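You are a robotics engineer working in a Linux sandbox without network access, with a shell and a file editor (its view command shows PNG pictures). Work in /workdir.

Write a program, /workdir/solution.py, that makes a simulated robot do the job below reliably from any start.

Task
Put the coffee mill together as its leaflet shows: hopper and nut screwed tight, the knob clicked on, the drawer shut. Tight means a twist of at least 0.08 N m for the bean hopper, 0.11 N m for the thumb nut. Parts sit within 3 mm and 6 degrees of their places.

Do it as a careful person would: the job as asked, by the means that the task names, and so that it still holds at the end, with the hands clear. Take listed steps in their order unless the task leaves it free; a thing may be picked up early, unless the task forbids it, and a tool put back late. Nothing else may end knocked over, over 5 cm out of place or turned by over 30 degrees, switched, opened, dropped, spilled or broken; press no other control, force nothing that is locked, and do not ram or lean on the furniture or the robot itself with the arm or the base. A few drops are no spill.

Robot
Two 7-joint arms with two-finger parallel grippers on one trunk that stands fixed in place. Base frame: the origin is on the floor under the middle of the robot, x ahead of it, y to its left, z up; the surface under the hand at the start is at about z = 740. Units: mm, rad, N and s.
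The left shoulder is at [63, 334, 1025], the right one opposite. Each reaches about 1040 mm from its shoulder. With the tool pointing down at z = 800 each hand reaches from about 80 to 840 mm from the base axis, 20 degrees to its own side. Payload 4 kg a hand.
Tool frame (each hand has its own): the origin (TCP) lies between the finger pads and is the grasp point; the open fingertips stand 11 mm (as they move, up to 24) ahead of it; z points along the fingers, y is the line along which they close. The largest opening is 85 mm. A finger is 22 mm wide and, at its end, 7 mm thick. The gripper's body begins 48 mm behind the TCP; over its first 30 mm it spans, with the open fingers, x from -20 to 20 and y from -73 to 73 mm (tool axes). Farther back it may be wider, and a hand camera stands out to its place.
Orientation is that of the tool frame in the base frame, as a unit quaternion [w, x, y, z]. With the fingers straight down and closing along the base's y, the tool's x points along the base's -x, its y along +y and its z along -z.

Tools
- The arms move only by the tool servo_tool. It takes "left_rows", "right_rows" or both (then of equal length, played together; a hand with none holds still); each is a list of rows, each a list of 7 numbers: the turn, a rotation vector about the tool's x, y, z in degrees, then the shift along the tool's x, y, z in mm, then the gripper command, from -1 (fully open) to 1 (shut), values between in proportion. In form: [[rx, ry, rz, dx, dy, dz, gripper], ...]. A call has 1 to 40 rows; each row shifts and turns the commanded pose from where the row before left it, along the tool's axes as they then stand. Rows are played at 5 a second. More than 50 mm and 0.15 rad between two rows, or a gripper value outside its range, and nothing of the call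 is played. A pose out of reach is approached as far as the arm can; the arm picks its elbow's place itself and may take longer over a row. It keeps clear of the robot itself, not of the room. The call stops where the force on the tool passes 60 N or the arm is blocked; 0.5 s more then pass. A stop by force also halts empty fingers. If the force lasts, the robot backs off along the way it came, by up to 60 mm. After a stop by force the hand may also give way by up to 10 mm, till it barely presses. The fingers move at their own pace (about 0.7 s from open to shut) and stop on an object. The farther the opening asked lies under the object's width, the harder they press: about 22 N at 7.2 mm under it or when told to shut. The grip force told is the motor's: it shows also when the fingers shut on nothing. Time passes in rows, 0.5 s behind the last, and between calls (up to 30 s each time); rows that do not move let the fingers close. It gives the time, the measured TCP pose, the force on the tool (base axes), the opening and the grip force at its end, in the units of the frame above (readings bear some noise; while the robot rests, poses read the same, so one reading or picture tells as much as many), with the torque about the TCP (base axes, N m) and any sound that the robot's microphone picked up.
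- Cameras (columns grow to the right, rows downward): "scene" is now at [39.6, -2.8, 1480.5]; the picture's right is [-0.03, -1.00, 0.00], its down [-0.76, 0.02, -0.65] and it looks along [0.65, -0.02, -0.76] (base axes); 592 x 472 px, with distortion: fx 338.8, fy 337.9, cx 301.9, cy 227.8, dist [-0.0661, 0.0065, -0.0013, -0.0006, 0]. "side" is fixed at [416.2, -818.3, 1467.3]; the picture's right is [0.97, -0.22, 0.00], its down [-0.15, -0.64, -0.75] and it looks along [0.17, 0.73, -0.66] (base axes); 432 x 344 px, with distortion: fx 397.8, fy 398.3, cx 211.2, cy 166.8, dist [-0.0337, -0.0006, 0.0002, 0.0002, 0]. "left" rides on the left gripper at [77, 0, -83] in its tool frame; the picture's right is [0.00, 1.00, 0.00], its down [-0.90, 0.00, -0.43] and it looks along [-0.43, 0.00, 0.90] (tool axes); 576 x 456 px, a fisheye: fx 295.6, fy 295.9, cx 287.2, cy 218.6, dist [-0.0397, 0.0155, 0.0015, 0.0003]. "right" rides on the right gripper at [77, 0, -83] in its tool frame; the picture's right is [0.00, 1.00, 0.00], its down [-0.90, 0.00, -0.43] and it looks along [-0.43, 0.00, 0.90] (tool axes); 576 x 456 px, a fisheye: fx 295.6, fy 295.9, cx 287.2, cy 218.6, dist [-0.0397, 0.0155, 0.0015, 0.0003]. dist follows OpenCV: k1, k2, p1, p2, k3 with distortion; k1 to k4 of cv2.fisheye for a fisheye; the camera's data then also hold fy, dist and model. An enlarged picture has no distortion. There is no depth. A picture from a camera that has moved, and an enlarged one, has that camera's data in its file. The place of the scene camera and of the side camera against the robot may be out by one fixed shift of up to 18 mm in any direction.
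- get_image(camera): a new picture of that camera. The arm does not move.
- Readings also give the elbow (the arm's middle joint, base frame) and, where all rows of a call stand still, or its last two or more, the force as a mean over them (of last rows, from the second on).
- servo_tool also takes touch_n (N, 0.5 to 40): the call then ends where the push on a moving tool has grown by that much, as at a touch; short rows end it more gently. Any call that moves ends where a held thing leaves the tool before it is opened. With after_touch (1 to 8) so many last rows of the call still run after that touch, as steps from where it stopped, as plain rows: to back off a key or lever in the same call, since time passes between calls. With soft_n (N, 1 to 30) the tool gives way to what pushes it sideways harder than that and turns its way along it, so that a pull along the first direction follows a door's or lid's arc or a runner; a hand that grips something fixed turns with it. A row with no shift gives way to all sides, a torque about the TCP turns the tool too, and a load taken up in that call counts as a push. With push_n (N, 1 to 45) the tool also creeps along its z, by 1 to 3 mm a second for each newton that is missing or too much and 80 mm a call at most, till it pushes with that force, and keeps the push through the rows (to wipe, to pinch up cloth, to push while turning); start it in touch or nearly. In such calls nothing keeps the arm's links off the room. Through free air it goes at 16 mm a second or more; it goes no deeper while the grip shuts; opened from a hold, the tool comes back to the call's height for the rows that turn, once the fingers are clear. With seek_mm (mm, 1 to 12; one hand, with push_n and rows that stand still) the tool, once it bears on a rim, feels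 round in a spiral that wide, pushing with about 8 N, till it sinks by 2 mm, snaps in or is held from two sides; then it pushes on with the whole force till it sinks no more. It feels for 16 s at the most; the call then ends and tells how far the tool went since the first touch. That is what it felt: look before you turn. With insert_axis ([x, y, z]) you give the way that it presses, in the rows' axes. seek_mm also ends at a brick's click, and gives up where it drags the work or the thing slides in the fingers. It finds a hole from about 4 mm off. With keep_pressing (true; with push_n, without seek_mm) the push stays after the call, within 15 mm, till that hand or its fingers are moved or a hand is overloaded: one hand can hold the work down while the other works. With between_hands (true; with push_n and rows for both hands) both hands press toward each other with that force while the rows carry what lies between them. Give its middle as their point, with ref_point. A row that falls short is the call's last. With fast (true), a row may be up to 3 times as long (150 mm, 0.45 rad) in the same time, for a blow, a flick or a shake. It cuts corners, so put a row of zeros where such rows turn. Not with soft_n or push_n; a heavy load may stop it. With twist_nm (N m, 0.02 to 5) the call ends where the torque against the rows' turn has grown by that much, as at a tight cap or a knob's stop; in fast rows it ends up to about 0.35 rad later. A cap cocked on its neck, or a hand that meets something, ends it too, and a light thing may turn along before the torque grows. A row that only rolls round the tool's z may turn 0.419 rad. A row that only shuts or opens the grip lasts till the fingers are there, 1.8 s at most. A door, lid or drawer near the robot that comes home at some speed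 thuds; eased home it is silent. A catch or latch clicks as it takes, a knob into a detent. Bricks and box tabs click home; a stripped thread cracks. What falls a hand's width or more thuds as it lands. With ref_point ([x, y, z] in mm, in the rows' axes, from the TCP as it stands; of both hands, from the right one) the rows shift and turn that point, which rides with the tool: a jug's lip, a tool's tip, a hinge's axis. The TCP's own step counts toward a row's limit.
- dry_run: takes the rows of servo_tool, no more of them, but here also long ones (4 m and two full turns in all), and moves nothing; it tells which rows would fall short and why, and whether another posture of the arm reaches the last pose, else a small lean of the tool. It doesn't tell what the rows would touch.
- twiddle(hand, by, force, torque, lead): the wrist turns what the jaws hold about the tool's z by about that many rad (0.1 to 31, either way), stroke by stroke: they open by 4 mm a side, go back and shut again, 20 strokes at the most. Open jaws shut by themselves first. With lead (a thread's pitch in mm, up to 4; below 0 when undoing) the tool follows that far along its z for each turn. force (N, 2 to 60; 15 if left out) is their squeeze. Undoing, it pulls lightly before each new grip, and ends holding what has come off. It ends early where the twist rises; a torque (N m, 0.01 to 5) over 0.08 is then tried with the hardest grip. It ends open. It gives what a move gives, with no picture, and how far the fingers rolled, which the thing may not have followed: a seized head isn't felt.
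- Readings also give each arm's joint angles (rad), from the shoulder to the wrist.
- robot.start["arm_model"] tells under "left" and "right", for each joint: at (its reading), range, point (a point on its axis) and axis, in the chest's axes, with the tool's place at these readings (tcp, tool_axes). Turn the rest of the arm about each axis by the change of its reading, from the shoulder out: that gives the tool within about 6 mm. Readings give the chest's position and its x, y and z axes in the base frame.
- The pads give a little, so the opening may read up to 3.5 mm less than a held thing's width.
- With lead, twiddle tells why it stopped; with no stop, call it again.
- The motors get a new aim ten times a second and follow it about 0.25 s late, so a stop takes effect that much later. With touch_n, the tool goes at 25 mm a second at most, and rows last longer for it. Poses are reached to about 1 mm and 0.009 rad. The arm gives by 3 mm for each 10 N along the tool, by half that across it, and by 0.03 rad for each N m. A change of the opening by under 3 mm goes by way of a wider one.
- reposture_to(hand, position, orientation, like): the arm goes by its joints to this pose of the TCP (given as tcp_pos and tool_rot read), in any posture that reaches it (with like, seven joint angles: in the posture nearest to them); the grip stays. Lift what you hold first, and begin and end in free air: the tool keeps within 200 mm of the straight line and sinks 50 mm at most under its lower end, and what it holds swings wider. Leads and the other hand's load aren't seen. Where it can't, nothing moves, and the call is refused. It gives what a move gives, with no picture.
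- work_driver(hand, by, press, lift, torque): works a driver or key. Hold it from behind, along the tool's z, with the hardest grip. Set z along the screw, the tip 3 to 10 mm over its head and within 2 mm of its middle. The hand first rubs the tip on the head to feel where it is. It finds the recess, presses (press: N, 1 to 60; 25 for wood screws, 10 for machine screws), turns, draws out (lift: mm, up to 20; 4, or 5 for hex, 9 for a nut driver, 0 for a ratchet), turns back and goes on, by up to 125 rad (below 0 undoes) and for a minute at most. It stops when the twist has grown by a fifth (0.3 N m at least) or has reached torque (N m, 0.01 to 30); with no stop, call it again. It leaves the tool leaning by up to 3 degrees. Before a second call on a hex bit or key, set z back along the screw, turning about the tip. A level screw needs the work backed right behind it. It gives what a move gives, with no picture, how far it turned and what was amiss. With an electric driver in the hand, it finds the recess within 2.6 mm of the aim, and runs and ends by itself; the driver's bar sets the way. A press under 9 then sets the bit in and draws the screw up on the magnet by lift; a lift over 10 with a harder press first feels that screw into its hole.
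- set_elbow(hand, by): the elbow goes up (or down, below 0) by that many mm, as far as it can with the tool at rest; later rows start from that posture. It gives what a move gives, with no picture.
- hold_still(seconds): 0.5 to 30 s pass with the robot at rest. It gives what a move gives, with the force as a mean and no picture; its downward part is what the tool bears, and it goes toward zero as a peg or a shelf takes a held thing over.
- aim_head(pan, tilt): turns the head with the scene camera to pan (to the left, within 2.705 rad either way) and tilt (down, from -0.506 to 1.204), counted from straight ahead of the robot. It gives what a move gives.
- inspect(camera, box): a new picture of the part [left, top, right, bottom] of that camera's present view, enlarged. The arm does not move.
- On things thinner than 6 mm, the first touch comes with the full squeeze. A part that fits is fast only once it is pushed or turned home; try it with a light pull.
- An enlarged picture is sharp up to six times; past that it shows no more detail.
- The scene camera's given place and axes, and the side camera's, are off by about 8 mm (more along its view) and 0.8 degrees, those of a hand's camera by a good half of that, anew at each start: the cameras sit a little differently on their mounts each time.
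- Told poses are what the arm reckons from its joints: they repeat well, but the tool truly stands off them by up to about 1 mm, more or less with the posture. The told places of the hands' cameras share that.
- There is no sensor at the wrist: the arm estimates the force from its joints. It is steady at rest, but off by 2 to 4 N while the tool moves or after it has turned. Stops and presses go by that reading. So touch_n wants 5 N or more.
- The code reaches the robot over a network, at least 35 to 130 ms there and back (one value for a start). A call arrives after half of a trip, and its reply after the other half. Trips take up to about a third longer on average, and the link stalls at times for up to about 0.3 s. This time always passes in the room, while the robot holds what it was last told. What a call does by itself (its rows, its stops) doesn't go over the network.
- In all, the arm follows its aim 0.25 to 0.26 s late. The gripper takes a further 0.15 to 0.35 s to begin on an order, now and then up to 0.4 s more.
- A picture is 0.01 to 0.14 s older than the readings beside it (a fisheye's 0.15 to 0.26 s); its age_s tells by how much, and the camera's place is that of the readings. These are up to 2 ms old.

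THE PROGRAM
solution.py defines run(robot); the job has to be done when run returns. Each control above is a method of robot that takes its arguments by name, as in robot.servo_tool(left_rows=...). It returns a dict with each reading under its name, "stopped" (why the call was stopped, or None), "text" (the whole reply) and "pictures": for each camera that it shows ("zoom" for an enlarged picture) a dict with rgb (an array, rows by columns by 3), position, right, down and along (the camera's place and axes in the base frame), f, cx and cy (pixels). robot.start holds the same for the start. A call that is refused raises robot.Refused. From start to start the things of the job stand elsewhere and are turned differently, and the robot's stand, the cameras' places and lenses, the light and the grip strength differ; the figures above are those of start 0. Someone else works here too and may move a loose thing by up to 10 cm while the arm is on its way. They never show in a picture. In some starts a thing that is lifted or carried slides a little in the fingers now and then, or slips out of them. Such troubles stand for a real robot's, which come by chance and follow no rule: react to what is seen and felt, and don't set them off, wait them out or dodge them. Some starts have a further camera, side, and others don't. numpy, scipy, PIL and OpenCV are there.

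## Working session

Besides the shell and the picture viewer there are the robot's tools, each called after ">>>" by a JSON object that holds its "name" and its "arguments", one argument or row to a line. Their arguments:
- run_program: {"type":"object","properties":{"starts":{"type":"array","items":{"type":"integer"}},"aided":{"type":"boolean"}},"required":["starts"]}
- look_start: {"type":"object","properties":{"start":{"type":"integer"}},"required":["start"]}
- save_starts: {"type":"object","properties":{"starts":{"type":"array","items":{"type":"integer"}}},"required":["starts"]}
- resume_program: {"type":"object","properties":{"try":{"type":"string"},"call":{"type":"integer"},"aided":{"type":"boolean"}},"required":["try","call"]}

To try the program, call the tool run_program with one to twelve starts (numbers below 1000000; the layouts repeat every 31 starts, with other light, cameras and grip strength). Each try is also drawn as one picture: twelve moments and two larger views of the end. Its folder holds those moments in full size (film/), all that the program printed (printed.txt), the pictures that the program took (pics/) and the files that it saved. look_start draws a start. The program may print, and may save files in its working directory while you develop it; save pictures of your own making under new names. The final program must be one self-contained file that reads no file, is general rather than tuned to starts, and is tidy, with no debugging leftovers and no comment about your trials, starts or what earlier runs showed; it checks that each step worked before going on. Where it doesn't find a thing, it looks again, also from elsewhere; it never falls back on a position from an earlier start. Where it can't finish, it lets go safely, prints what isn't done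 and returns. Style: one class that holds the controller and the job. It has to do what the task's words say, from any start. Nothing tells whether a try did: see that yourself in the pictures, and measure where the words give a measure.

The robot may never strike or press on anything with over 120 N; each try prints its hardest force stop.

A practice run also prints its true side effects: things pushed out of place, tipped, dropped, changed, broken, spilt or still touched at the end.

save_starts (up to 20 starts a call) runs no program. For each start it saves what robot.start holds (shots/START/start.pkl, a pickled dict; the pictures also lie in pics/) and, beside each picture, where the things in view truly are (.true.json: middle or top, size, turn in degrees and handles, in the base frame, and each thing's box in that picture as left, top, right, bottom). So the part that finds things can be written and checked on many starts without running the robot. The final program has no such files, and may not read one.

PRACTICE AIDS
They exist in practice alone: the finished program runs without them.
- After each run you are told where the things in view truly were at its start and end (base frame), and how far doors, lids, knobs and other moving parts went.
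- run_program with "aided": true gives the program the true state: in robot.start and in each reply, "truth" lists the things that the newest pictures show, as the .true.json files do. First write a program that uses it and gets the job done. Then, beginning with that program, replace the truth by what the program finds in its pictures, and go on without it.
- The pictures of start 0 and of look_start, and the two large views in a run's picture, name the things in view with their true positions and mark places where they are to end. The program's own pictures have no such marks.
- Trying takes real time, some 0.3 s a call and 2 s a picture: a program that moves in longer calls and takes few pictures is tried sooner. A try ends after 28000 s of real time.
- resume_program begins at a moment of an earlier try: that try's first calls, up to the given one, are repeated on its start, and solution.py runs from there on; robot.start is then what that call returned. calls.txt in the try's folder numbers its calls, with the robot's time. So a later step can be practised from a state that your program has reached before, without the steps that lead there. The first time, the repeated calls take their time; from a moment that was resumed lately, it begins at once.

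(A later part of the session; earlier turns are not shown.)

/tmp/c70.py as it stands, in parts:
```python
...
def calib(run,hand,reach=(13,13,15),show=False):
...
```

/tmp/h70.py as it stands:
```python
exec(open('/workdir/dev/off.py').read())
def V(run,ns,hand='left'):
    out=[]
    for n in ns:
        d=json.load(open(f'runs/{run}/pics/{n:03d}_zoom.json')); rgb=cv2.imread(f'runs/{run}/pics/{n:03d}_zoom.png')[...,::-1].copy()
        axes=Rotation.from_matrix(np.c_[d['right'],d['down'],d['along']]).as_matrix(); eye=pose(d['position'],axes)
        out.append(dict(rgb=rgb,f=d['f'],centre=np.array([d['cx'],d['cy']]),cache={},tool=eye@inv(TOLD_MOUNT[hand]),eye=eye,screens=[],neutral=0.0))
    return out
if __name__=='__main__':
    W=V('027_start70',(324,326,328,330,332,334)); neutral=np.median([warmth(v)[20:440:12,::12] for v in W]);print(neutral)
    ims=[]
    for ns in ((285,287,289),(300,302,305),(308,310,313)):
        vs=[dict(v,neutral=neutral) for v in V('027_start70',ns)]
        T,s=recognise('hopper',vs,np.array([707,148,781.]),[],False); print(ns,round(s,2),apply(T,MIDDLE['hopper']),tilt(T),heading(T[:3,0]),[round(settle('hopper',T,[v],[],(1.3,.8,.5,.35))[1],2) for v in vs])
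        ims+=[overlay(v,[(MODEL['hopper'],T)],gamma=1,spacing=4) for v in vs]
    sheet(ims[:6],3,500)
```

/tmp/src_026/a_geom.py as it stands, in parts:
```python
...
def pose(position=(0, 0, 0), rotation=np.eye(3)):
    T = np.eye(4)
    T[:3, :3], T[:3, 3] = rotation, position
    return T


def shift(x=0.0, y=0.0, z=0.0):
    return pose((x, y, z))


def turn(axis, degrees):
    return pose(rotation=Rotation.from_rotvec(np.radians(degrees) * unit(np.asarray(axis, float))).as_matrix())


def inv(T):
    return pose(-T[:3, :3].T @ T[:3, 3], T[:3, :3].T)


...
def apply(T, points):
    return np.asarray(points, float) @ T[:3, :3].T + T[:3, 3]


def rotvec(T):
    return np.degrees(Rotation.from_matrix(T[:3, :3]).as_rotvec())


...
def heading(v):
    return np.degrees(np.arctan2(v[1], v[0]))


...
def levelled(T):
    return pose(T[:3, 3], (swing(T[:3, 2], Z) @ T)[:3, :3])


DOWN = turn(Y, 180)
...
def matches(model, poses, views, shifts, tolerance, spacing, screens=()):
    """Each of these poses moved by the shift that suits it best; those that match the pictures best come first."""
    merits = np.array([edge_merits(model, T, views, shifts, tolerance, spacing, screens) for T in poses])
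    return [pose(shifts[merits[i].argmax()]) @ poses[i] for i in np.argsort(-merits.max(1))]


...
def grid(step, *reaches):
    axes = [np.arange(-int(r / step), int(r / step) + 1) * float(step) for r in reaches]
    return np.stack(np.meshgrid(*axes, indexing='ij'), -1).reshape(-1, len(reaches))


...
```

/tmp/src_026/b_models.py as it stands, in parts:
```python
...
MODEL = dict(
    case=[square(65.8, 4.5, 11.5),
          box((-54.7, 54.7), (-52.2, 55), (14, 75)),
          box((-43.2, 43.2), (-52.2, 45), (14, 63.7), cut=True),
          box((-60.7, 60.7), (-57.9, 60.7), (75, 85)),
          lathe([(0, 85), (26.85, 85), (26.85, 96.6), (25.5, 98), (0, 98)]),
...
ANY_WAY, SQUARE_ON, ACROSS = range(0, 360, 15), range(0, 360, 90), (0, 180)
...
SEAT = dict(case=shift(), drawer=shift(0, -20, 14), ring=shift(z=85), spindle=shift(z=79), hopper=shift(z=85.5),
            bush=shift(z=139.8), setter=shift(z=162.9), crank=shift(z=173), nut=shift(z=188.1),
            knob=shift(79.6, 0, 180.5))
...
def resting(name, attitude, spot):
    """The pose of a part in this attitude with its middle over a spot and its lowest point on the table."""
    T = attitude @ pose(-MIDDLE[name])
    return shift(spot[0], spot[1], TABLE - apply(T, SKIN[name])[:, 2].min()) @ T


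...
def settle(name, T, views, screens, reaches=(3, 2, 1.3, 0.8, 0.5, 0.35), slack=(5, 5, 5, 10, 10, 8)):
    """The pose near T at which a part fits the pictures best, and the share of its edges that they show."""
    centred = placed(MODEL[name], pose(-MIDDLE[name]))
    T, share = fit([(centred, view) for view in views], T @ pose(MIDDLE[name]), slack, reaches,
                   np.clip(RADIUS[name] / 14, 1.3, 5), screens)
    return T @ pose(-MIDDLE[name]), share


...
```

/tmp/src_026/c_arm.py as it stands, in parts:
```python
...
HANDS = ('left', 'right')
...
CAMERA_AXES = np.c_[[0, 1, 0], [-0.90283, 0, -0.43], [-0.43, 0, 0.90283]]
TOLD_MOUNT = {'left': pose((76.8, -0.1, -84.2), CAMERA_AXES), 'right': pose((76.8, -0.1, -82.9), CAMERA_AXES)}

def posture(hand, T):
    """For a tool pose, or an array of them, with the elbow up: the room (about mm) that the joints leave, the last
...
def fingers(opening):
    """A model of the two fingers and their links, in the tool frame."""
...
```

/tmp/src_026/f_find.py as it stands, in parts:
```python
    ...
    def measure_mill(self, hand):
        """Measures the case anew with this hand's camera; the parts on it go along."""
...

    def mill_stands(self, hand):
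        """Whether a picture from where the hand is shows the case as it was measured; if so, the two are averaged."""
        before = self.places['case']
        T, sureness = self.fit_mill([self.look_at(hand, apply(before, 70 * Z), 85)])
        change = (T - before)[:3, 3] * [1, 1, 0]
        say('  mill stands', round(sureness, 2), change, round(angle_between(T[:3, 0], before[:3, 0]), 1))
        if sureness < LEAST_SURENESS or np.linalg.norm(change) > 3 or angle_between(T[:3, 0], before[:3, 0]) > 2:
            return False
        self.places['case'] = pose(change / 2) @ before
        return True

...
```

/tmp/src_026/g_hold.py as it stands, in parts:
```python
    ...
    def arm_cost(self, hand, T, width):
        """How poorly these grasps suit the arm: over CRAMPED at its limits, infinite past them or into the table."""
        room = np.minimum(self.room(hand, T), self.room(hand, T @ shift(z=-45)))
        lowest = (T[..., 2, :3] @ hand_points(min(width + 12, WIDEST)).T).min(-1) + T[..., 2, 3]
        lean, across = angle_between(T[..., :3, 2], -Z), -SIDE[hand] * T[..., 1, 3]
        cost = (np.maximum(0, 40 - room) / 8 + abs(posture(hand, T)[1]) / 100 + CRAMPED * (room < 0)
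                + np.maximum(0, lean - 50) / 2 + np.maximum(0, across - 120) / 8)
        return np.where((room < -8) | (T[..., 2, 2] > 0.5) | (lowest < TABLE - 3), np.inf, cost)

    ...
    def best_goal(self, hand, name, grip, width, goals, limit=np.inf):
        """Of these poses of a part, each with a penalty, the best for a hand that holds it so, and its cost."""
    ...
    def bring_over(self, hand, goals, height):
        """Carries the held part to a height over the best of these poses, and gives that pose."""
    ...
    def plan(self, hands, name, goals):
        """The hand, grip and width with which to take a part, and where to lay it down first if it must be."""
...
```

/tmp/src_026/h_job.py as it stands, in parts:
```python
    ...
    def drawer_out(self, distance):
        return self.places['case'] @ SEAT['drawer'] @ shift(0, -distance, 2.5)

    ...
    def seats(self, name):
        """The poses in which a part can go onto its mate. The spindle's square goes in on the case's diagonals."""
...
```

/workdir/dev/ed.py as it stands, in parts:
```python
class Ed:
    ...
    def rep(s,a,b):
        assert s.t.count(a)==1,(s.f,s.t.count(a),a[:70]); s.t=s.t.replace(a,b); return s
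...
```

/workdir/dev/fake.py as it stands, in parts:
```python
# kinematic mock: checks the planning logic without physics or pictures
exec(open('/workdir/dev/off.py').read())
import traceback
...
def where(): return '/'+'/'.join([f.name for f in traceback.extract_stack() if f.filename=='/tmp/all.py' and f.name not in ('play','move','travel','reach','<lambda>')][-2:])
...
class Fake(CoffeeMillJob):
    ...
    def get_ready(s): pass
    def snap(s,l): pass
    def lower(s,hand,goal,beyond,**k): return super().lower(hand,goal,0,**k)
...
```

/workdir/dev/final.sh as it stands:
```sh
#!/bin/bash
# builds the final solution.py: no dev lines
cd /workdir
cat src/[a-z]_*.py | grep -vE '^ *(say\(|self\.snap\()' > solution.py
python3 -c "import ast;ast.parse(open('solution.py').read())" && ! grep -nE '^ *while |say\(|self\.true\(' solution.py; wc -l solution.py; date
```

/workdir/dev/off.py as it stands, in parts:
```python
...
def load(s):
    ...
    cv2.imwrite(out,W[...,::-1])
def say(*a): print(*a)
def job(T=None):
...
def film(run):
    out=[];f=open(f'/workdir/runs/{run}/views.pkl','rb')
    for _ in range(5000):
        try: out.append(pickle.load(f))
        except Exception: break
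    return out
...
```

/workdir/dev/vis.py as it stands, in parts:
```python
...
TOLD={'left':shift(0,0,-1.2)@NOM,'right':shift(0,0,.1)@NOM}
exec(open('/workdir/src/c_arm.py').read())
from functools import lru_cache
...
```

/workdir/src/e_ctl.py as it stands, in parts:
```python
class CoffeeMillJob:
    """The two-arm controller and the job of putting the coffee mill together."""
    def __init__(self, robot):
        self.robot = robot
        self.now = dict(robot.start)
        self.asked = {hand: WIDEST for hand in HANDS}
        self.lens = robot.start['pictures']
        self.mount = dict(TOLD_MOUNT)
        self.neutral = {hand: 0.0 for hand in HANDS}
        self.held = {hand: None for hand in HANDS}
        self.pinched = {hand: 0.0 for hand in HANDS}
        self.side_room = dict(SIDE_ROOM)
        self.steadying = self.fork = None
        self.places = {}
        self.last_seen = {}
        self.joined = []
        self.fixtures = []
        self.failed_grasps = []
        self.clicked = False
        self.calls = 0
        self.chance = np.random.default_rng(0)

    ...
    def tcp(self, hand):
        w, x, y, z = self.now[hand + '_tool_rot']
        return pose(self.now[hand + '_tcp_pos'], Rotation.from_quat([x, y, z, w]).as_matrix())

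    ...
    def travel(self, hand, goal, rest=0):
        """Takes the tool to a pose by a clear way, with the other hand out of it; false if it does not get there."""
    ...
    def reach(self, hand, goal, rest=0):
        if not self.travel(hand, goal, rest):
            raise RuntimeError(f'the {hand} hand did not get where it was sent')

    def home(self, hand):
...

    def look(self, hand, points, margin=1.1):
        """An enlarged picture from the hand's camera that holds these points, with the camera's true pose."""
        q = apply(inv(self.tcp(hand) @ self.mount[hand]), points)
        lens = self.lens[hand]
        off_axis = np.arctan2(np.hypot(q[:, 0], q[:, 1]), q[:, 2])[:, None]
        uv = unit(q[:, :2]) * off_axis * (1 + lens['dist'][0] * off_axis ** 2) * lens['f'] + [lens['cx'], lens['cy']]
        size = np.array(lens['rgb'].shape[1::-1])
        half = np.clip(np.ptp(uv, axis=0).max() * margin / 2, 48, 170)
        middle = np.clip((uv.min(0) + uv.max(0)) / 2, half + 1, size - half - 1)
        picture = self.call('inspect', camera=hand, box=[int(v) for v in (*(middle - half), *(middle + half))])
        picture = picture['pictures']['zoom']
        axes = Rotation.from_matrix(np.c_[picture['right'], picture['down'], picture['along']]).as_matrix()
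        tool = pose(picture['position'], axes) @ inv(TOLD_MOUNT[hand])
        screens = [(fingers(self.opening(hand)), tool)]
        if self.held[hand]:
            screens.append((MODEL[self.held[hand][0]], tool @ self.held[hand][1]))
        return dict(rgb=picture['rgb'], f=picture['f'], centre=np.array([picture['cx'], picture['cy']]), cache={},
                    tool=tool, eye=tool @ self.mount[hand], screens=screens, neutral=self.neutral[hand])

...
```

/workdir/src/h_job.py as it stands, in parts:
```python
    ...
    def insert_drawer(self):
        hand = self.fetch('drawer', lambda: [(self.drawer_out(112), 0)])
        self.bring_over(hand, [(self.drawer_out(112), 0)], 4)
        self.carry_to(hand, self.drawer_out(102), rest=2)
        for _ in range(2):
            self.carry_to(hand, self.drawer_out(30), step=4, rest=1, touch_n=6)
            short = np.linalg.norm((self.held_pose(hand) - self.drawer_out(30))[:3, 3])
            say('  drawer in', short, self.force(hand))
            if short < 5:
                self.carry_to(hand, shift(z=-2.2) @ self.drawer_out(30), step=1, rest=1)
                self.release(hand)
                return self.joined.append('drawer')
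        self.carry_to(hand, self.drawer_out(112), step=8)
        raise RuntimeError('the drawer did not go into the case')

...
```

View /tmp/m.png

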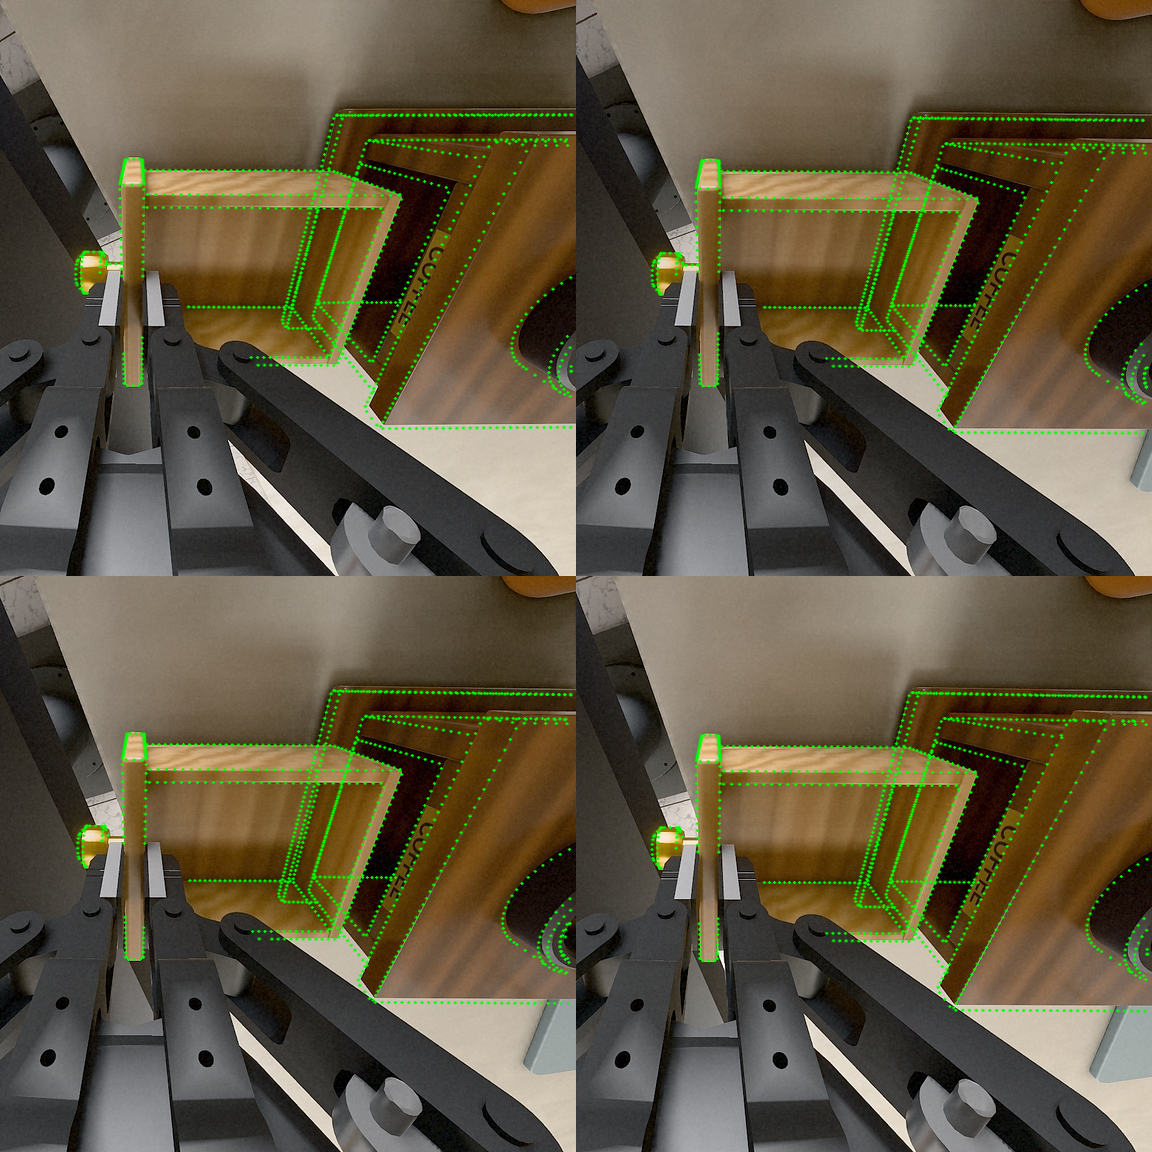

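```bash
cd /workdir; export OMP_NUM_THREADS=1 OPENBLAS_NUM_THREADS=1; cat > /tmp/d60b.py <<'E'
exec(open('/tmp/c70.py').read().split("if __name__=='__main__':\n    M=")[0])
END={54:(362,-1,-91),55:(382,-141,-115),60:(368,-65,-110),62:(403,59,-90),66:(422,-79,-91),69:(422,1,-90),71:(363,-20,-90),75:(425,60,-90),76:(421,1,-90),78:(422,-40,-90),80:(403,-1,-89)}
import io,contextlib
for s,(x,y,a) in END.items():
    run=f'027_start{s}';C0=shift(x,y,740)@turn(Z,a)
    with contextlib.redirect_stdout(io.StringIO()): M={h:calib(run,h) for h in HANDS}
    for f in sorted(glob.glob(f'runs/{run}/pics/*_zoom.json')):
        d=json.load(open(f));n=int(os.path.basename(f)[:3])
        if d['f']>340 or n>420: continue
        v=V(run,(n,))[0];t=(inv(C0)@v['tool'])[:3,3]
        if np.linalg.norm(t-(0,-168,85))>30: continue
        best=None
        for h in HANDS:
            v=V(run,(n,),h)[0];v=dict(v,eye=v['tool']@M[h],screens=[(fingers(7),v['tool'])])
            D=pose(apply(v['tool'],(0,0,18.5))+apply(turn(Z,a),(0,36.3,-46)),C0[:3,:3])
            D=matches(MODEL['drawer'],[D@turn(Z,k) for k in (-6,-3,0,3,6)],[v],grid(1.5,8,8,8),1.2,4)[0]
            D,sd=settle('drawer',D,[v],[],(2,1.3,.8,.5,.35),(3,3,3,3,3,3))
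            if best is None or sd>best[0]: best=sd,h,v,D
        sd,h,v,D=best;sc=[(MODEL['drawer'],D)]
        C=levelled(D@inv(SEAT['drawer']@shift(0,-112,6.5)));C[2,3]=740
        C=matches(MODEL['housing'],[C@turn(Z,k) for k in range(-4,5,2)],[v],grid(2,6,6,0),1.5,6,sc)[0]
        C,sh=settle('case',C,[v],sc,(2,1.3,.8,.5,.35),(4,4,.6,.1,.1,3));R=inv(C@SEAT['drawer'])@D
        print(s,n,h,'drawer',round(sd,2),'case',round(sh,2),C[:3,3],'back end',apply(R,(0,61.5,0)),'turn',rotvec(R),'cam side',np.sign((inv(C)@v['eye'])[0,3]),flush=True)
E
time timeout 200 python3 /tmp/d60b.py
```

```text
54 157 left drawer 0.43 case 0.39 [359.21  -0.3  739.73] back end [ -0.96 -50.03   5.4 ] turn [-0.18 -0.37 -0.66] cam side 1.0
55 157 left drawer 0.56 case 0.49 [ 378.9  -138.35  739.65] back end [ -0.33 -50.53   9.59] turn [ 0.1  -0.05  0.04] cam side -1.0
60 179 left drawer 0.61 case 0.59 [361.26 -59.01 740.55] back end [  3.27 -51.38   7.25] turn [ 0.25  0.01 -0.53] cam side -1.0
60 216 right drawer 0.62 case 0.38 [368.91 -61.45 740.12] back end [  2.12 -53.35  10.03] turn [ 0.03  0.43 -0.11] cam side -1.0
60 251 left drawer 0.6 case 0.6 [369.57 -64.37 740.43] back end [  2.57 -48.7    8.47] turn [0.04 0.09 0.24] cam side -1.0
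60 287 left drawer 0.6 case 0.59 [371.12 -65.38 740.4 ] back end [  2.96 -48.85   6.13] turn [0.47 0.53 0.39] cam side -1.0
62 181 left drawer 0.5 case 0.58 [400.28  58.65 739.97] back end [  0.09 -50.27   4.77] turn [ 0.23 -0.62 -0.44] cam side 1.0
66 184 left drawer 0.49 case 0.49 [420.77 -79.07 739.97] back end [  1.44 -50.99   6.44] turn [-0.11 -0.23 -0.35] cam side 1.0
69 160 left drawer 0.52 case 0.44 [418.7    0.39 739.68] back end [  1.05 -50.58   6.04] turn [-0.59 -0.45 -0.01] cam side 1.0
71 187 left drawer 0.45 case 0.43 [359.91 -20.4  739.91] back end [  1.25 -50.98   3.27] turn [ 0.34 -0.39 -0.01] cam side 1.0
75 181 left drawer 0.52 case 0.48 [420.52  59.94 739.89] back end [ -1.09 -50.68   5.63] turn [ 0.51 -0.69 -0.68] cam side 1.0
76 216 left drawer 0.52 case 0.45 [419.06   0.18 739.63] back end [ -1.99 -50.38   6.04] turn [-0.21 -0.39  0.05] cam side 1.0
78 202 right drawer 0.47 case 0.31 [422.82 -39.19 739.79] back end [  0.05 -51.91   6.34] turn [-0.07 -0.24 -0.67] cam side 1.0
80 157 left drawer 0.55 case 0.45 [399.81  -0.43 740.14] back end [  1.62 -49.86   7.91] turn [-0.37 -0.06  0.18] cam side -1.0
80 194 left drawer 0.49 case 0.45 [403.07  -1.49 739.84] back end [  0.57 -50.85   5.55] turn [-0.39 -0.88 -0.79] cam side 1.0
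real	0m17.879s
user	0m14.966s
sys	0m2.285s
```

```bash
cd /workdir; export OMP_NUM_THREADS=1 OPENBLAS_NUM_THREADS=1; grep -n "TOLD_MOUNT" src/*.py; cat > /tmp/e2.py <<'E'
import sys; sys.path.insert(0,'dev')
from ed import Ed
with Ed('c_arm.py') as e:
    e.rep("TOLD_MOUNT = {","MOUNT = {")
with Ed('e_ctl.py') as e:
    e.rep("        self.mount = dict(TOLD_MOUNT)\n","        self.mount = dict(MOUNT)\n        self.told_mount = {hand: self.read_mount(hand) for hand in HANDS}\n")
    e.rep("inv(TOLD_MOUNT[hand])","inv(self.told_mount[hand])")
    e.rep("        self.failed_grasps = []\n","        self.failed_grasps = []\n        self.unreached = {hand: [] for hand in HANDS}\n")
    e.rep("""        if not self.travel(hand, goal, rest):
""","""        if not self.travel(hand, goal, rest):
            self.unreached[hand].append(goal)
""")
    e.rep("""    def look(self, hand, points, margin=1.1):
""","""    def read_mount(self, hand):
        \"\"\"Where on the hand the robot says its camera sits, leaving out what is only the readings' noise.\"\"\"
        offset = apply(inv(self.tcp(hand) @ MOUNT[hand]), self.lens[hand]['position'])
        return MOUNT[hand] @ pose(offset * (abs(offset) > 1))

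    def look(self, hand, points, margin=1.1):
""")
with Ed('g_hold.py') as e:
    e.rep("""        return np.where((room < -8) |""","""        for P in self.unreached[hand]:
            alike = (T[..., :3, :3] * P[:3, :3]).sum((-2, -1)) > 2.7
            cost = cost + 20 * (alike & (np.linalg.norm((T - P)[..., :3, 3], axis=-1) < 100))
        return np.where((room < -8) |""")
with Ed('f_find.py') as e:
    e.rep("def mill_stands(self, hand):","def mill_stands(self, hand, mm=3):")
    e.rep("np.linalg.norm(change) > 3 or","np.linalg.norm(change) > mm or")
with Ed('h_job.py') as e:
    e.rep("""        self.bring_over(hand, [(self.drawer_out(112), 0)], 4)
""","""        self.bring_over(hand, [(self.drawer_out(112), 0)], 4)
        if not self.mill_stands(hand, 5):
            self.measure_mill(hand)
            self.bring_over(hand, [(self.drawer_out(112), 0)], 4)
""")
E
python3 /tmp/e2.py; sed -i 's/^def say(\*a): print(\*a)$/def say(*a): print(*a)\nTOLD_MOUNT=MOUNT/' dev/off.py; sed -i 's/^    def snap(s,l): pass/    def snap(s,l): pass\n    def read_mount(s,h): return MOUNT[h]/' dev/fake.py; grep -n "def apply" -A3 src/a_geom.py
cat > /tmp/t1.py <<'E'
exec(open('/workdir/dev/off.py').read())
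class R: pass
for s in (70,14,60,0,22):
    r=R();r.start=pickle.load(open(f'shots/{s}/start.pkl','rb'));J=CoffeeMillJob(r);print(s,[(inv(MOUNT[h])@J.told_mount[h])[:3,3] for h in HANDS])
src=open('dev/fake.py').read(); exec(src[:src.index("if __name__")])
# what the look at the case from the drawer's pose would be like
J=Fake(29);J.label='x';C=shift(363,-60,740)@turn(Z,-115)
for f in ACROSS:
    T=C@shift(0,-168,85)@turn(Z,f)@DOWN;q=apply(inv(T@MOUNT['left']),apply(C,70*Z));print('case seen at',q,np.degrees(np.arctan2(np.hypot(*q[:2]),q[2])))
# a goal that is not reached is avoided the next time
J=Fake(7);J.label='x'
J.places={n:shift(422,1,740)@turn(Z,-90)@(turn(Z,135) if n in('crank',) else np.eye(4))@S for n,S in SEAT.items() if n!='knob'};J.joined=list(J.places)
for yaw in (0,90,180,270):
    T=resting('knob',turn(Z,yaw)@turn(X,81),(520,-300));J.places['knob']=T=shift(z=8)@T@turn(Z,heading(T[2,:3]));J.unreached={h:[] for h in HANDS}
    for k in range(3):
        (h,g,w),rests=J.plan(['right','left'],'knob',J.seats('knob'));G,c=J.best_goal(h,'knob',g,w,rests or J.seats('knob'));P=G@g
        print(yaw,h,len(rests),P[:3,3],P[:3,2],P[:3,0],[round(float(v)) for v in posture(h,P)],round(c,1));J.unreached[h].append(shift(z=25)@P)
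E
timeout 250 python3 /tmp/t1.py; timeout 100 python3 dev/fake.py 8
```

```text
src/c_arm.py:24:TOLD_MOUNT = {'left': pose((76.8, -0.1, -84.2), CAMERA_AXES), 'right': pose((76.8, -0.1, -82.9), CAMERA_AXES)}
src/e_ctl.py:11:        self.mount = dict(TOLD_MOUNT)
src/e_ctl.py:207:        tool = pose(picture['position'], axes) @ inv(TOLD_MOUNT[hand])
47:def apply(T, points):
48-    return np.asarray(points, float) @ T[:3, :3].T + T[:3, 3]
49-
50-
70 [array([0.  , 0.  , 4.74]), array([0., 0., 0.])]
14 [array([0., 0., 0.]), array([0.  , 0.  , 2.98])]
60 [array([0., 0., 0.]), array([0., 0., 0.])]
0 [array([0., 0., 0.]), array([0., 0., 0.])]
22 [array([0., 0., 0.]), array([0., 0., 0.])]
case seen at [168.1   26.68 122.58] 54.23776900624932
case seen at [-167.9    26.68  122.58] 54.20621217022254
0 right 0 [471.33  55.42 964.47] [ 0.48  0.13 -0.87] [0.84 0.22 0.5 ] [47, -61, 141] 0.6
0 right 0 [476.42  50.33 964.47] [ 0.13  0.48 -0.87] [0.22 0.84 0.5 ] [56, 67, 292] 0.7
0 right 0 [472.05  60.89 964.47] [ 0.43 -0.25 -0.87] [ 0.75 -0.43  0.5 ] [62, -102, 40] 1.0
90 right 0 [475.65  47.45 962.18] [ 0.18  0.68 -0.71] [0.18 0.68 0.71] [44, 110, 354] 1.1
90 right 0 [468.1   57.29 962.18] [ 0.71 -0.   -0.71] [ 0.71 -0.    0.71] [75, -111, 54] 1.1
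90 right 0 [483.38  48.47 962.18] [-0.35  0.61 -0.71] [-0.35  0.61  0.71] [65, 118, 312] 1.2
180 right 0 [471.33  55.42 964.47] [ 0.48  0.13 -0.87] [0.84 0.22 0.5 ] [47, -61, 141] 0.6
180 right 0 [476.42  50.33 964.47] [ 0.13  0.48 -0.87] [0.22 0.84 0.5 ] [56, 67, 292] 0.7
180 right 0 [472.05  60.89 964.47] [ 0.43 -0.25 -0.87] [ 0.75 -0.43  0.5 ] [62, -102, 40] 1.0
270 right 120 [603.6   46.56 773.73] [-0.25  0.93 -0.26] [-0.07  0.25  0.97] [24, 138, 343] 20.9
270 right 120 [459.84 200.16 773.73] [-0.68  0.68 -0.26] [-0.18  0.18  0.97] [18, 125, 171] 31.5
270 right 120 [369.84 260.16 773.73] [-0.68  0.68 -0.26] [-0.18  0.18  0.97] [31, 135, 147] 37.9
The coffee mill is put together.
8 37s sim 912 case R, drawer R, ring L, spindle L, hopper L, bush R, setter R, crank R, nut R staged, nut L, knob R, ['  fork right 23.9374302496785'] {('route1', 'right', 'setter/measure/watch'): 0}
```

```bash
cd /workdir; cp solution.py /tmp/solution_027.py; dev/final.sh; python3 dev/lint.py solution.py; awk 'length>120' solution.py | wc -l; python3 -c "import solution"; diff /tmp/solution_027.py solution.py; cp solution.py /tmp/solution_028.py; cp -r src /tmp/src_028
```

```text
1917 solution.py
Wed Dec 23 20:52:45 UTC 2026
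unused top {'run'}
unused methods {'__init__'}
0
691c691
< TOLD_MOUNT = {'left': pose((76.8, -0.1, -84.2), CAMERA_AXES), 'right': pose((76.8, -0.1, -82.9), CAMERA_AXES)}
---
> MOUNT = {'left': pose((76.8, -0.1, -84.2), CAMERA_AXES), 'right': pose((76.8, -0.1, -82.9), CAMERA_AXES)}
814c814,815
<         self.mount = dict(TOLD_MOUNT)
---
>         self.mount = dict(MOUNT)
>         self.told_mount = {hand: self.read_mount(hand) for hand in HANDS}
824a826
>         self.unreached = {hand: [] for hand in HANDS}
961a964
>             self.unreached[hand].append(goal)
995a999,1003
>     def read_mount(self, hand):
>         """Where on the hand the robot says its camera sits, leaving out what is only the readings' noise."""
>         offset = apply(inv(self.tcp(hand) @ MOUNT[hand]), self.lens[hand]['position'])
>         return MOUNT[hand] @ pose(offset * (abs(offset) > 1))
> 
1008c1016
<         tool = pose(picture['position'], axes) @ inv(TOLD_MOUNT[hand])
---
>         tool = pose(picture['position'], axes) @ inv(self.told_mount[hand])
1250c1258
<     def mill_stands(self, hand):
---
>     def mill_stands(self, hand, mm=3):
1255c1263
<         if sureness < LEAST_SURENESS or np.linalg.norm(change) > 3 or angle_between(T[:3, 0], before[:3, 0]) > 2:
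---
>         if sureness < LEAST_SURENESS or np.linalg.norm(change) > mm or angle_between(T[:3, 0], before[:3, 0]) > 2:
1295a1304,1306
>         for P in self.unreached[hand]:
>             alike = (T[..., :3, :3] * P[:3, :3]).sum((-2, -1)) > 2.7
>             cost = cost + 20 * (alike & (np.linalg.norm((T - P)[..., :3, 3], axis=-1) < 100))
1620a1632,1634
>         if not self.mill_stands(hand, 5):
>             self.measure_mill(hand)
>             self.bring_over(hand, [(self.drawer_out(112), 0)], 4)
```

>>> {"name": "run_program", "arguments": {
  "starts": [70,63,64,65,67,68,72,73,74,77,79],
  "aided": false
}}

```text
start 70: the program ran to its end; ended at 1542 s after 645 calls; force stops 0; side effects: none; picture: runs/029_start70/film.png
truly, at the start (base frame, mm): mill case middle [659.0, -70.0, 789.0], turned -90.0 degrees; grounds drawer middle [462.0, -30.0, 766.0], turned -112.0 degrees; burr ring middle [523.0, 245.0, 760.0], turned 53.0 degrees; burr spindle middle [584.0, 91.0, 808.0], turned -85.0 degrees; bearing bush middle [661.0, -376.0, 760.0], turned -46.0 degrees; grind setter middle [616.0, -307.0, 761.0], turned -95.0 degrees; crank middle [482.0, -167.0, 753.0], turned 62.0 degrees; bean hopper middle [707.0, 148.0, 781.0], turned -176.0 degrees; thumb nut middle [497.0, -423.0, 753.0], turned -9.0 degrees; crank knob middle [645.0, -240.0, 768.0], turned -79.0 degrees; parts board middle [627.0, -288.0, 751.0], turned -95.0 degrees; parts board middle [658.0, 167.0, 751.0], turned -85.0 degrees
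truly, at the end (base frame, mm): mill case middle [381.0, 141.0, 789.0], turned -65.0 degrees; grounds drawer middle [363.0, 133.0, 780.0], turned -65.0 degrees; burr ring middle [381.0, 141.0, 837.0], turned 29.0 degrees; burr spindle middle [381.0, 141.0, 880.0], turned -167.0 degrees; bearing bush middle [381.0, 141.0, 891.0], turned -20.0 degrees; grind setter middle [381.0, 141.0, 907.0], turned -154.0 degrees; crank middle [398.0, 105.0, 925.0], turned -65.0 degrees; bean hopper middle [381.0, 141.0, 859.0], turned -19.0 degrees; thumb nut middle [381.0, 141.0, 938.0], turned -28.0 degrees; crank knob middle [415.0, 69.0, 940.0], turned -84.0 degrees; parts board middle [627.0, -288.0, 751.0], turned -95.0 degrees
The coffee mill is put together.

start 63: the program ran to its end; ended at 1554 s after 700 calls; force stops 0; side effects: none; picture: runs/029_start63/film.png
truly, at the start (base frame, mm): mill case middle [648.0, -3.0, 789.0], turned -92.0 degrees; grounds drawer middle [631.0, 393.0, 772.0], turned -88.0 degrees; burr ring middle [534.0, 262.0, 760.0], turned 157.0 degrees; burr spindle middle [534.0, 199.0, 808.0], turned -106.0 degrees; bearing bush middle [675.0, -335.0, 760.0], turned -169.0 degrees; grind setter middle [634.0, -266.0, 761.0], turned -90.0 degrees; crank middle [532.0, -62.0, 753.0], turned -83.0 degrees; bean hopper middle [799.0, 314.0, 778.0], turned -139.0 degrees; thumb nut middle [712.0, -122.0, 757.0], turned -55.0 degrees; crank knob middle [450.0, -159.0, 760.0], turned 12.0 degrees; parts board middle [630.0, 244.0, 751.0], turned -106.0 degrees; parts board middle [644.0, -246.0, 751.0], turned -90.0 degrees
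truly, at the end (base frame, mm): mill case middle [384.0, 2.0, 789.0], turned -89.0 degrees; grounds drawer middle [364.0, 1.0, 780.0], turned -89.0 degrees; burr ring middle [384.0, 2.0, 837.0], turned 158.0 degrees; burr spindle middle [384.0, 2.0, 880.0], turned 176.0 degrees; bearing bush middle [384.0, 2.0, 891.0], turned -126.0 degrees; grind setter middle [384.0, 1.0, 907.0], turned -89.0 degrees; crank middle [385.0, -38.0, 925.0], turned -88.0 degrees; bean hopper middle [384.0, 2.0, 859.0], turned -39.0 degrees; thumb nut middle [384.0, 2.0, 938.0], turned 19.0 degrees; crank knob middle [387.0, -78.0, 940.0], turned -15.0 degrees; parts board middle [630.0, 244.0, 751.0], turned -106.0 degrees; parts board middle [644.0, -246.0, 751.0], turned -90.0 degrees
fit the crank: the crank slipped out of the fingers
fit the crank: the crank does not lie in its place
The coffee mill is put together.

start 64: the program ran to its end; ended at 1439 s after 637 calls; force stops 0; side effects: none; picture: runs/029_start64/film.png
truly, at the start (base frame, mm): mill case middle [734.0, 69.0, 789.0], turned -82.0 degrees; grounds drawer middle [747.0, 253.0, 774.0], turned 174.0 degrees; burr ring middle [563.0, 222.0, 758.0], turned 19.0 degrees; burr spindle middle [632.0, 246.0, 808.0], turned -94.0 degrees; bearing bush middle [698.0, -111.0, 760.0], turned -11.0 degrees; grind setter middle [724.0, -177.0, 761.0], turned -89.0 degrees; crank middle [604.0, -280.0, 761.0], turned -69.0 degrees; bean hopper middle [699.0, 403.0, 781.0], turned 3.0 degrees; thumb nut middle [556.0, 76.0, 749.0], turned -109.0 degrees; crank knob middle [831.0, -213.0, 768.0], turned 102.0 degrees; parts board middle [717.0, 310.0, 751.0], turned -94.0 degrees
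truly, at the end (base frame, mm): mill case middle [422.0, 0.0, 789.0], turned -89.0 degrees; grounds drawer middle [402.0, -1.0, 780.0], turned -89.0 degrees; burr ring middle [422.0, 1.0, 837.0], turned -14.0 degrees; burr spindle middle [422.0, 1.0, 880.0], turned 79.0 degrees; bearing bush middle [422.0, 1.0, 891.0], turned 17.0 degrees; grind setter middle [422.0, 1.0, 907.0], turned -178.0 degrees; crank middle [422.0, -39.0, 925.0], turned -89.0 degrees; bean hopper middle [422.0, 0.0, 859.0], turned 139.0 degrees; thumb nut middle [422.0, 1.0, 938.0], turned -122.0 degrees; crank knob middle [423.0, -79.0, 940.0], turned -2.0 degrees
fit the drawer: the drawer cannot be put in place as it is held
The coffee mill is put together.

start 65: the program ran to its end; ended at 1538 s after 681 calls; force stops 0; side effects: none; picture: runs/029_start65/film.png
truly, at the start (base frame, mm): mill case middle [704.0, -5.0, 789.0], turned -88.0 degrees; grounds drawer middle [764.0, 183.0, 774.0], turned -85.0 degrees; burr ring middle [577.0, 223.0, 760.0], turned 63.0 degrees; burr spindle middle [641.0, 163.0, 808.0], turned -85.0 degrees; bearing bush middle [684.0, -200.0, 760.0], turned 149.0 degrees; grind setter middle [679.0, -265.0, 761.0], turned -90.0 degrees; crank middle [586.0, 93.0, 753.0], turned -179.0 degrees; bean hopper middle [667.0, 349.0, 781.0], turned -158.0 degrees; thumb nut middle [511.0, -79.0, 749.0], turned -94.0 degrees; crank knob middle [659.0, -146.0, 768.0], turned 74.0 degrees; parts board middle [715.0, 240.0, 751.0], turned -85.0 degrees; parts board middle [689.0, -245.0, 751.0], turned -90.0 degrees
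truly, at the end (base frame, mm): mill case middle [401.0, 60.0, 789.0], turned -85.0 degrees; grounds drawer middle [381.0, 57.0, 780.0], turned -85.0 degrees; burr ring middle [401.0, 60.0, 837.0], turned 37.0 degrees; burr spindle middle [401.0, 61.0, 879.0], turned 92.0 degrees; bearing bush middle [401.0, 61.0, 891.0], turned 158.0 degrees; grind setter middle [401.0, 61.0, 907.0], turned -174.0 degrees; crank middle [406.0, 21.0, 925.0], turned -83.0 degrees; bean hopper middle [401.0, 60.0, 859.0], turned -24.0 degrees; thumb nut middle [401.0, 61.0, 938.0], turned -18.0 degrees; crank knob middle [410.0, -19.0, 940.0], turned -25.0 degrees
fit the case: the case slipped out of the fingers
fit the bush: the bush slipped out of the fingers
The coffee mill is put together.

start 67: the program ran to its end; ended at 1454 s after 615 calls; force stops 0; side effects: none; picture: runs/029_start67/film.png
truly, at the start (base frame, mm): mill case middle [675.0, -121.0, 789.0], turned -97.0 degrees; grounds drawer middle [720.0, 59.0, 774.0], turned 57.0 degrees; burr ring middle [544.0, 8.0, 760.0], turned 100.0 degrees; burr spindle middle [595.0, 31.0, 808.0], turned -84.0 degrees; bearing bush middle [764.0, -227.0, 760.0], turned 13.0 degrees; grind setter middle [683.0, -364.0, 761.0], turned -89.0 degrees; crank middle [660.0, -427.0, 761.0], turned 4.0 degrees; bean hopper middle [658.0, 201.0, 781.0], turned 22.0 degrees; thumb nut middle [515.0, -148.0, 749.0], turned -161.0 degrees; crank knob middle [498.0, -219.0, 760.0], turned -17.0 degrees; parts board middle [692.0, -344.0, 751.0], turned -89.0 degrees; coffee mill leaflet middle [929.0, -365.0, 873.0], turned -89.0 degrees
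truly, at the end (base frame, mm): mill case middle [401.0, 1.0, 789.0], turned -90.0 degrees; grounds drawer middle [381.0, 1.0, 780.0], turned -90.0 degrees; burr ring middle [401.0, 1.0, 837.0], turned 85.0 degrees; burr spindle middle [401.0, 1.0, 879.0], turned 87.0 degrees; bearing bush middle [401.0, 1.0, 891.0], turned 42.0 degrees; grind setter middle [401.0, 1.0, 907.0], turned 180.0 degrees; crank middle [402.0, -39.0, 925.0], turned -89.0 degrees; bean hopper middle [401.0, 1.0, 859.0], turned 168.0 degrees; thumb nut middle [401.0, 1.0, 938.0], turned -26.0 degrees; crank knob middle [403.0, -79.0, 940.0], turned -121.0 degrees
The coffee mill is put together.

start 68: the program ran to its end; ended at 1457 s after 627 calls; force stops 0; side effects: none; picture: runs/029_start68/film.png
truly, at the start (base frame, mm): mill case middle [513.0, -56.0, 789.0], turned -27.0 degrees; grounds drawer middle [699.0, 121.0, 774.0], turned 77.0 degrees; burr ring middle [688.0, 267.0, 760.0], turned 163.0 degrees; burr spindle middle [584.0, 119.0, 808.0], turned -93.0 degrees; bearing bush middle [589.0, -207.0, 760.0], turned -144.0 degrees; grind setter middle [638.0, -320.0, 761.0], turned -91.0 degrees; crank middle [673.0, -162.0, 758.0], turned 169.0 degrees; bean hopper middle [592.0, 324.0, 780.0], turned 9.0 degrees; thumb nut middle [441.0, -219.0, 749.0], turned 80.0 degrees; crank knob middle [682.0, -388.0, 768.0], turned 139.0 degrees; parts board middle [667.0, 185.0, 751.0], turned -93.0 degrees; parts board middle [648.0, -300.0, 751.0], turned -91.0 degrees
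truly, at the end (base frame, mm): mill case middle [422.0, 0.0, 789.0], turned -90.0 degrees; grounds drawer middle [402.0, 0.0, 780.0], turned -90.0 degrees; burr ring middle [423.0, 0.0, 837.0], turned 114.0 degrees; burr spindle middle [423.0, 0.0, 880.0], turned -102.0 degrees; bearing bush middle [423.0, 0.0, 891.0], turned -115.0 degrees; grind setter middle [423.0, 0.0, 907.0], turned 1.0 degrees; crank middle [422.0, -40.0, 925.0], turned -91.0 degrees; bean hopper middle [422.0, 0.0, 859.0], turned 124.0 degrees; thumb nut middle [423.0, 0.0, 938.0], turned -91.0 degrees; crank knob middle [421.0, -80.0, 940.0], turned -131.0 degrees; parts board middle [648.0, -300.0, 751.0], turned -91.0 degrees
The coffee mill is put together.

start 72: the program ran to its end; ended at 1557 s after 690 calls; force stops 0; side effects: none; picture: runs/029_start72/film.png
truly, at the start (base frame, mm): mill case middle [664.0, 47.0, 789.0], turned -98.0 degrees; grounds drawer middle [487.0, 287.0, 771.0], turned 11.0 degrees; burr ring middle [524.0, 20.0, 752.0], turned 92.0 degrees; burr spindle middle [582.0, 212.0, 808.0], turned -89.0 degrees; bearing bush middle [485.0, -298.0, 760.0], turned 99.0 degrees; grind setter middle [611.0, -210.0, 761.0], turned -91.0 degrees; crank middle [739.0, 201.0, 761.0], turned 62.0 degrees; bean hopper middle [732.0, 424.0, 779.0], turned -22.0 degrees; thumb nut middle [704.0, -115.0, 757.0], turned -171.0 degrees; crank knob middle [584.0, -348.0, 760.0], turned -97.0 degrees; parts board middle [661.0, 283.0, 751.0], turned -89.0 degrees; parts board middle [621.0, -191.0, 751.0], turned -91.0 degrees
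truly, at the end (base frame, mm): mill case middle [382.0, 0.0, 789.0], turned -90.0 degrees; grounds drawer middle [362.0, 0.0, 780.0], turned -90.0 degrees; burr ring middle [382.0, 0.0, 837.0], turned 78.0 degrees; burr spindle middle [382.0, 0.0, 879.0], turned 174.0 degrees; bearing bush middle [383.0, 0.0, 891.0], turned 145.0 degrees; grind setter middle [382.0, 0.0, 907.0], turned -92.0 degrees; crank middle [383.0, -40.0, 925.0], turned -90.0 degrees; bean hopper middle [382.0, 0.0, 859.0], turned 109.0 degrees; thumb nut middle [383.0, 0.0, 938.0], turned -125.0 degrees; crank knob middle [383.0, -80.0, 940.0], turned -113.0 degrees; parts board middle [621.0, -191.0, 751.0], turned -91.0 degrees; parts board middle [661.0, 283.0, 751.0], turned -89.0 degrees
fit the case: the case does not stand as it should
fit the nut: the nut is no longer where it was
The coffee mill is put together.

start 73: the program ran to its end; ended at 1701 s after 727 calls; force stops 0; side effects: none; picture: runs/029_start73/film.png
truly, at the start (base frame, mm): mill case middle [555.0, 26.0, 789.0], turned 87.0 degrees; grounds drawer middle [658.0, 203.0, 774.0], turned -175.0 degrees; burr ring middle [578.0, 379.0, 760.0], turned 125.0 degrees; burr spindle middle [565.0, 193.0, 808.0], turned -91.0 degrees; bearing bush middle [660.0, -305.0, 760.0], turned 75.0 degrees; grind setter middle [625.0, -223.0, 761.0], turned -93.0 degrees; crank middle [788.0, 126.0, 759.0], turned 88.0 degrees; bean hopper middle [808.0, 260.0, 778.0], turned -103.0 degrees; thumb nut middle [689.0, 26.0, 749.0], turned 0.0 degrees; crank knob middle [697.0, -31.0, 760.0], turned -30.0 degrees; parts board middle [635.0, -203.0, 751.0], turned -93.0 degrees; parts board middle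 [646.0, 262.0, 751.0], turned -91.0 degrees
truly, at the end (base frame, mm): mill case middle [426.0, 1.0, 789.0], turned -92.0 degrees; grounds drawer middle [406.0, 1.0, 780.0], turned -92.0 degrees; burr ring middle [426.0, 1.0, 837.0], turned 75.0 degrees; burr spindle middle [426.0, 1.0, 880.0], turned 79.0 degrees; bearing bush middle [426.0, 1.0, 891.0], turned 117.0 degrees; grind setter middle [426.0, 1.0, 907.0], turned -180.0 degrees; crank middle [426.0, -39.0, 925.0], turned -90.0 degrees; bean hopper middle [426.0, 1.0, 859.0], turned -43.0 degrees; thumb nut middle [426.0, 1.0, 938.0], turned -12.0 degrees; crank knob middle [426.0, -79.0, 940.0], turned 80.0 degrees; parts board middle [646.0, 262.0, 751.0], turned -91.0 degrees; parts board middle [635.0, -203.0, 751.0], turned -93.0 degrees
fit the drawer: the drawer slipped out of the fingers
fit the knob: the knob slipped out of the fingers
The coffee mill is put together.

start 74: the program ran to its end; ended at 1594 s after 694 calls; force stops 0; side effects: none; picture: runs/029_start74/film.png
truly, at the start (base frame, mm): mill case middle [638.0, -129.0, 789.0], turned 1.0 degrees; grounds drawer middle [714.0, 43.0, 774.0], turned -86.0 degrees; burr ring middle [462.0, 136.0, 752.0], turned 84.0 degrees; burr spindle middle [591.0, 23.0, 808.0], turned -86.0 degrees; bearing bush middle [421.0, -242.0, 752.0], turned -95.0 degrees; grind setter middle [629.0, -365.0, 761.0], turned -90.0 degrees; crank middle [774.0, -110.0, 753.0], turned 159.0 degrees; bean hopper middle [669.0, 162.0, 781.0], turned -11.0 degrees; thumb nut middle [603.0, -535.0, 749.0], turned -159.0 degrees; crank knob middle [694.0, -307.0, 768.0], turned -11.0 degrees; parts board middle [639.0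, -345.0, 751.0], turned -90.0 degrees; parts board middle [666.0, 99.0, 751.0], turned -86.0 degrees
truly, at the end (base frame, mm): mill case middle [424.0, -21.0, 789.0], turned -90.0 degrees; grounds drawer middle [404.0, -20.0, 780.0], turned -90.0 degrees; burr ring middle [423.0, -20.0, 837.0], turned 50.0 degrees; burr spindle middle [424.0, -21.0, 879.0], turned 177.0 degrees; bearing bush middle [424.0, -21.0, 891.0], turned -99.0 degrees; grind setter middle [423.0, -21.0, 907.0], turned -90.0 degrees; crank middle [425.0, -61.0, 925.0], turned -89.0 degrees; bean hopper middle [424.0, -21.0, 859.0], turned 140.0 degrees; thumb nut middle [424.0, -21.0, 938.0], turned 83.0 degrees; crank knob middle [425.0, -101.0, 940.0], turned -25.0 degrees; parts board middle [639.0, -345.0, 751.0], turned -90.0 degrees
fit the ring: the ring slipped out of the fingers
The coffee mill is put together.

start 77: the program ran to its end; ended at 1577 s after 669 calls; force stops 0; side effects: none; picture: runs/029_start77/film.png
truly, at the start (base frame, mm): mill case middle [684.0, -107.0, 789.0], turned -85.0 degrees; grounds drawer middle [515.0, -80.0, 766.0], turned -89.0 degrees; burr ring middle [584.0, 194.0, 760.0], turned 19.0 degrees; burr spindle middle [607.0, 47.0, 808.0], turned -85.0 degrees; bearing bush middle [474.0, -223.0, 752.0], turned 103.0 degrees; grind setter middle [664.0, -369.0, 761.0], turned -86.0 degrees; crank middle [849.0, 56.0, 758.0], turned 69.0 degrees; bean hopper middle [800.0, 252.0, 779.0], turned 54.0 degrees; thumb nut middle [564.0, -174.0, 749.0], turned 129.0 degrees; crank knob middle [541.0, -283.0, 768.0], turned -22.0 degrees; parts board middle [680.0, 125.0, 751.0], turned -85.0 degrees
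truly, at the end (base frame, mm): mill case middle [428.0, 101.0, 789.0], turned -90.0 degrees; grounds drawer middle [408.0, 101.0, 780.0], turned -90.0 degrees; burr ring middle [428.0, 101.0, 837.0], turned 0.0 degrees; burr spindle middle [428.0, 101.0, 880.0], turned 174.0 degrees; bearing bush middle [428.0, 100.0, 891.0], turned 135.0 degrees; grind setter middle [428.0, 100.0, 907.0], turned -86.0 degrees; crank middle [429.0, 61.0, 925.0], turned -88.0 degrees; bean hopper middle [428.0, 101.0, 859.0], turned -163.0 degrees; thumb nut middle [428.0, 100.0, 938.0], turned -78.0 degrees; crank knob middle [430.0, 20.0, 940.0], turned -19.0 degrees
fit the case: the right hand did not get where it was sent
fit the ring: the ring is no longer where it was
The coffee mill is put together.

start 79: the program ran to its end; ended at 1480 s after 617 calls; force stops 0; side effects: none; picture: runs/029_start79/film.png
truly, at the start (base frame, mm): mill case middle [530.0, 136.0, 789.0], turned -68.0 degrees; grounds drawer middle [618.0, 540.0, 773.0], turned -158.0 degrees; burr ring middle [435.0, 280.0, 752.0], turned 124.0 degrees; burr spindle middle [572.0, 337.0, 808.0], turned -98.0 degrees; bearing bush middle [523.0, -282.0, 752.0], turned -118.0 degrees; grind setter middle [629.0, -115.0, 761.0], turned -90.0 degrees; crank middle [747.0, -91.0, 761.0], turned 84.0 degrees; bean hopper middle [766.0, 497.0, 781.0], turned 115.0 degrees; thumb nut middle [505.0, -82.0, 757.0], turned -90.0 degrees; crank knob middle [708.0, 79.0, 760.0], turned 164.0 degrees; parts board middle [639.0, -95.0, 751.0], turned -90.0 degrees
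truly, at the end (base frame, mm): mill case middle [423.0, 59.0, 789.0], turned -89.0 degrees; grounds drawer middle [403.0, 59.0, 780.0], turned -89.0 degrees; burr ring middle [424.0, 59.0, 837.0], turned 93.0 degrees; burr spindle middle [423.0, 60.0, 879.0], turned 90.0 degrees; bearing bush middle [424.0, 59.0, 891.0], turned -72.0 degrees; grind setter middle [424.0, 59.0, 907.0], turned -177.0 degrees; crank middle [426.0, 20.0, 925.0], turned -87.0 degrees; bean hopper middle [423.0, 59.0, 859.0], turned -44.0 degrees; thumb nut middle [423.0, 60.0, 938.0], turned -50.0 degrees; crank knob middle [428.0, -20.0, 940.0], turned 19.0 degrees
The coffee mill is put together.
```

```bash
cd /workdir; cmp solution.py runs/029_start79/solution.py && echo "same as run"; grep -nE "open\(|pickle|truth|say\(|snap\(|start [0-9]|TODO" solution.py; grep -nE "^(import|from) |^class " solution.py; python3 - <<'E'
import cv2,numpy as np
ims=[]
for s in (70,63,64,65,67,68,72,73,74,77,79):
    im=cv2.imread(f'runs/029_start{s}/film.png')[400:600,994:1246]
    im=cv2.resize(im,None,fx=1.6,fy=1.6,interpolation=cv2.INTER_CUBIC);cv2.putText(im,str(s),(5,28),0,1,(0,255,255),2);ims.append(im)
ims.append(np.zeros_like(ims[0]))
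cv2.imwrite('/tmp/ends.png',np.vstack([np.hstack(ims[i:i+4]) for i in (0,4,8)]))
E
```

```text
same as run
6:import contextlib
7:import functools
8:import itertools
10:import cv2
11:import numpy as np
12:from scipy.spatial.transform import Rotation
806:class CoffeeMillJob:
```

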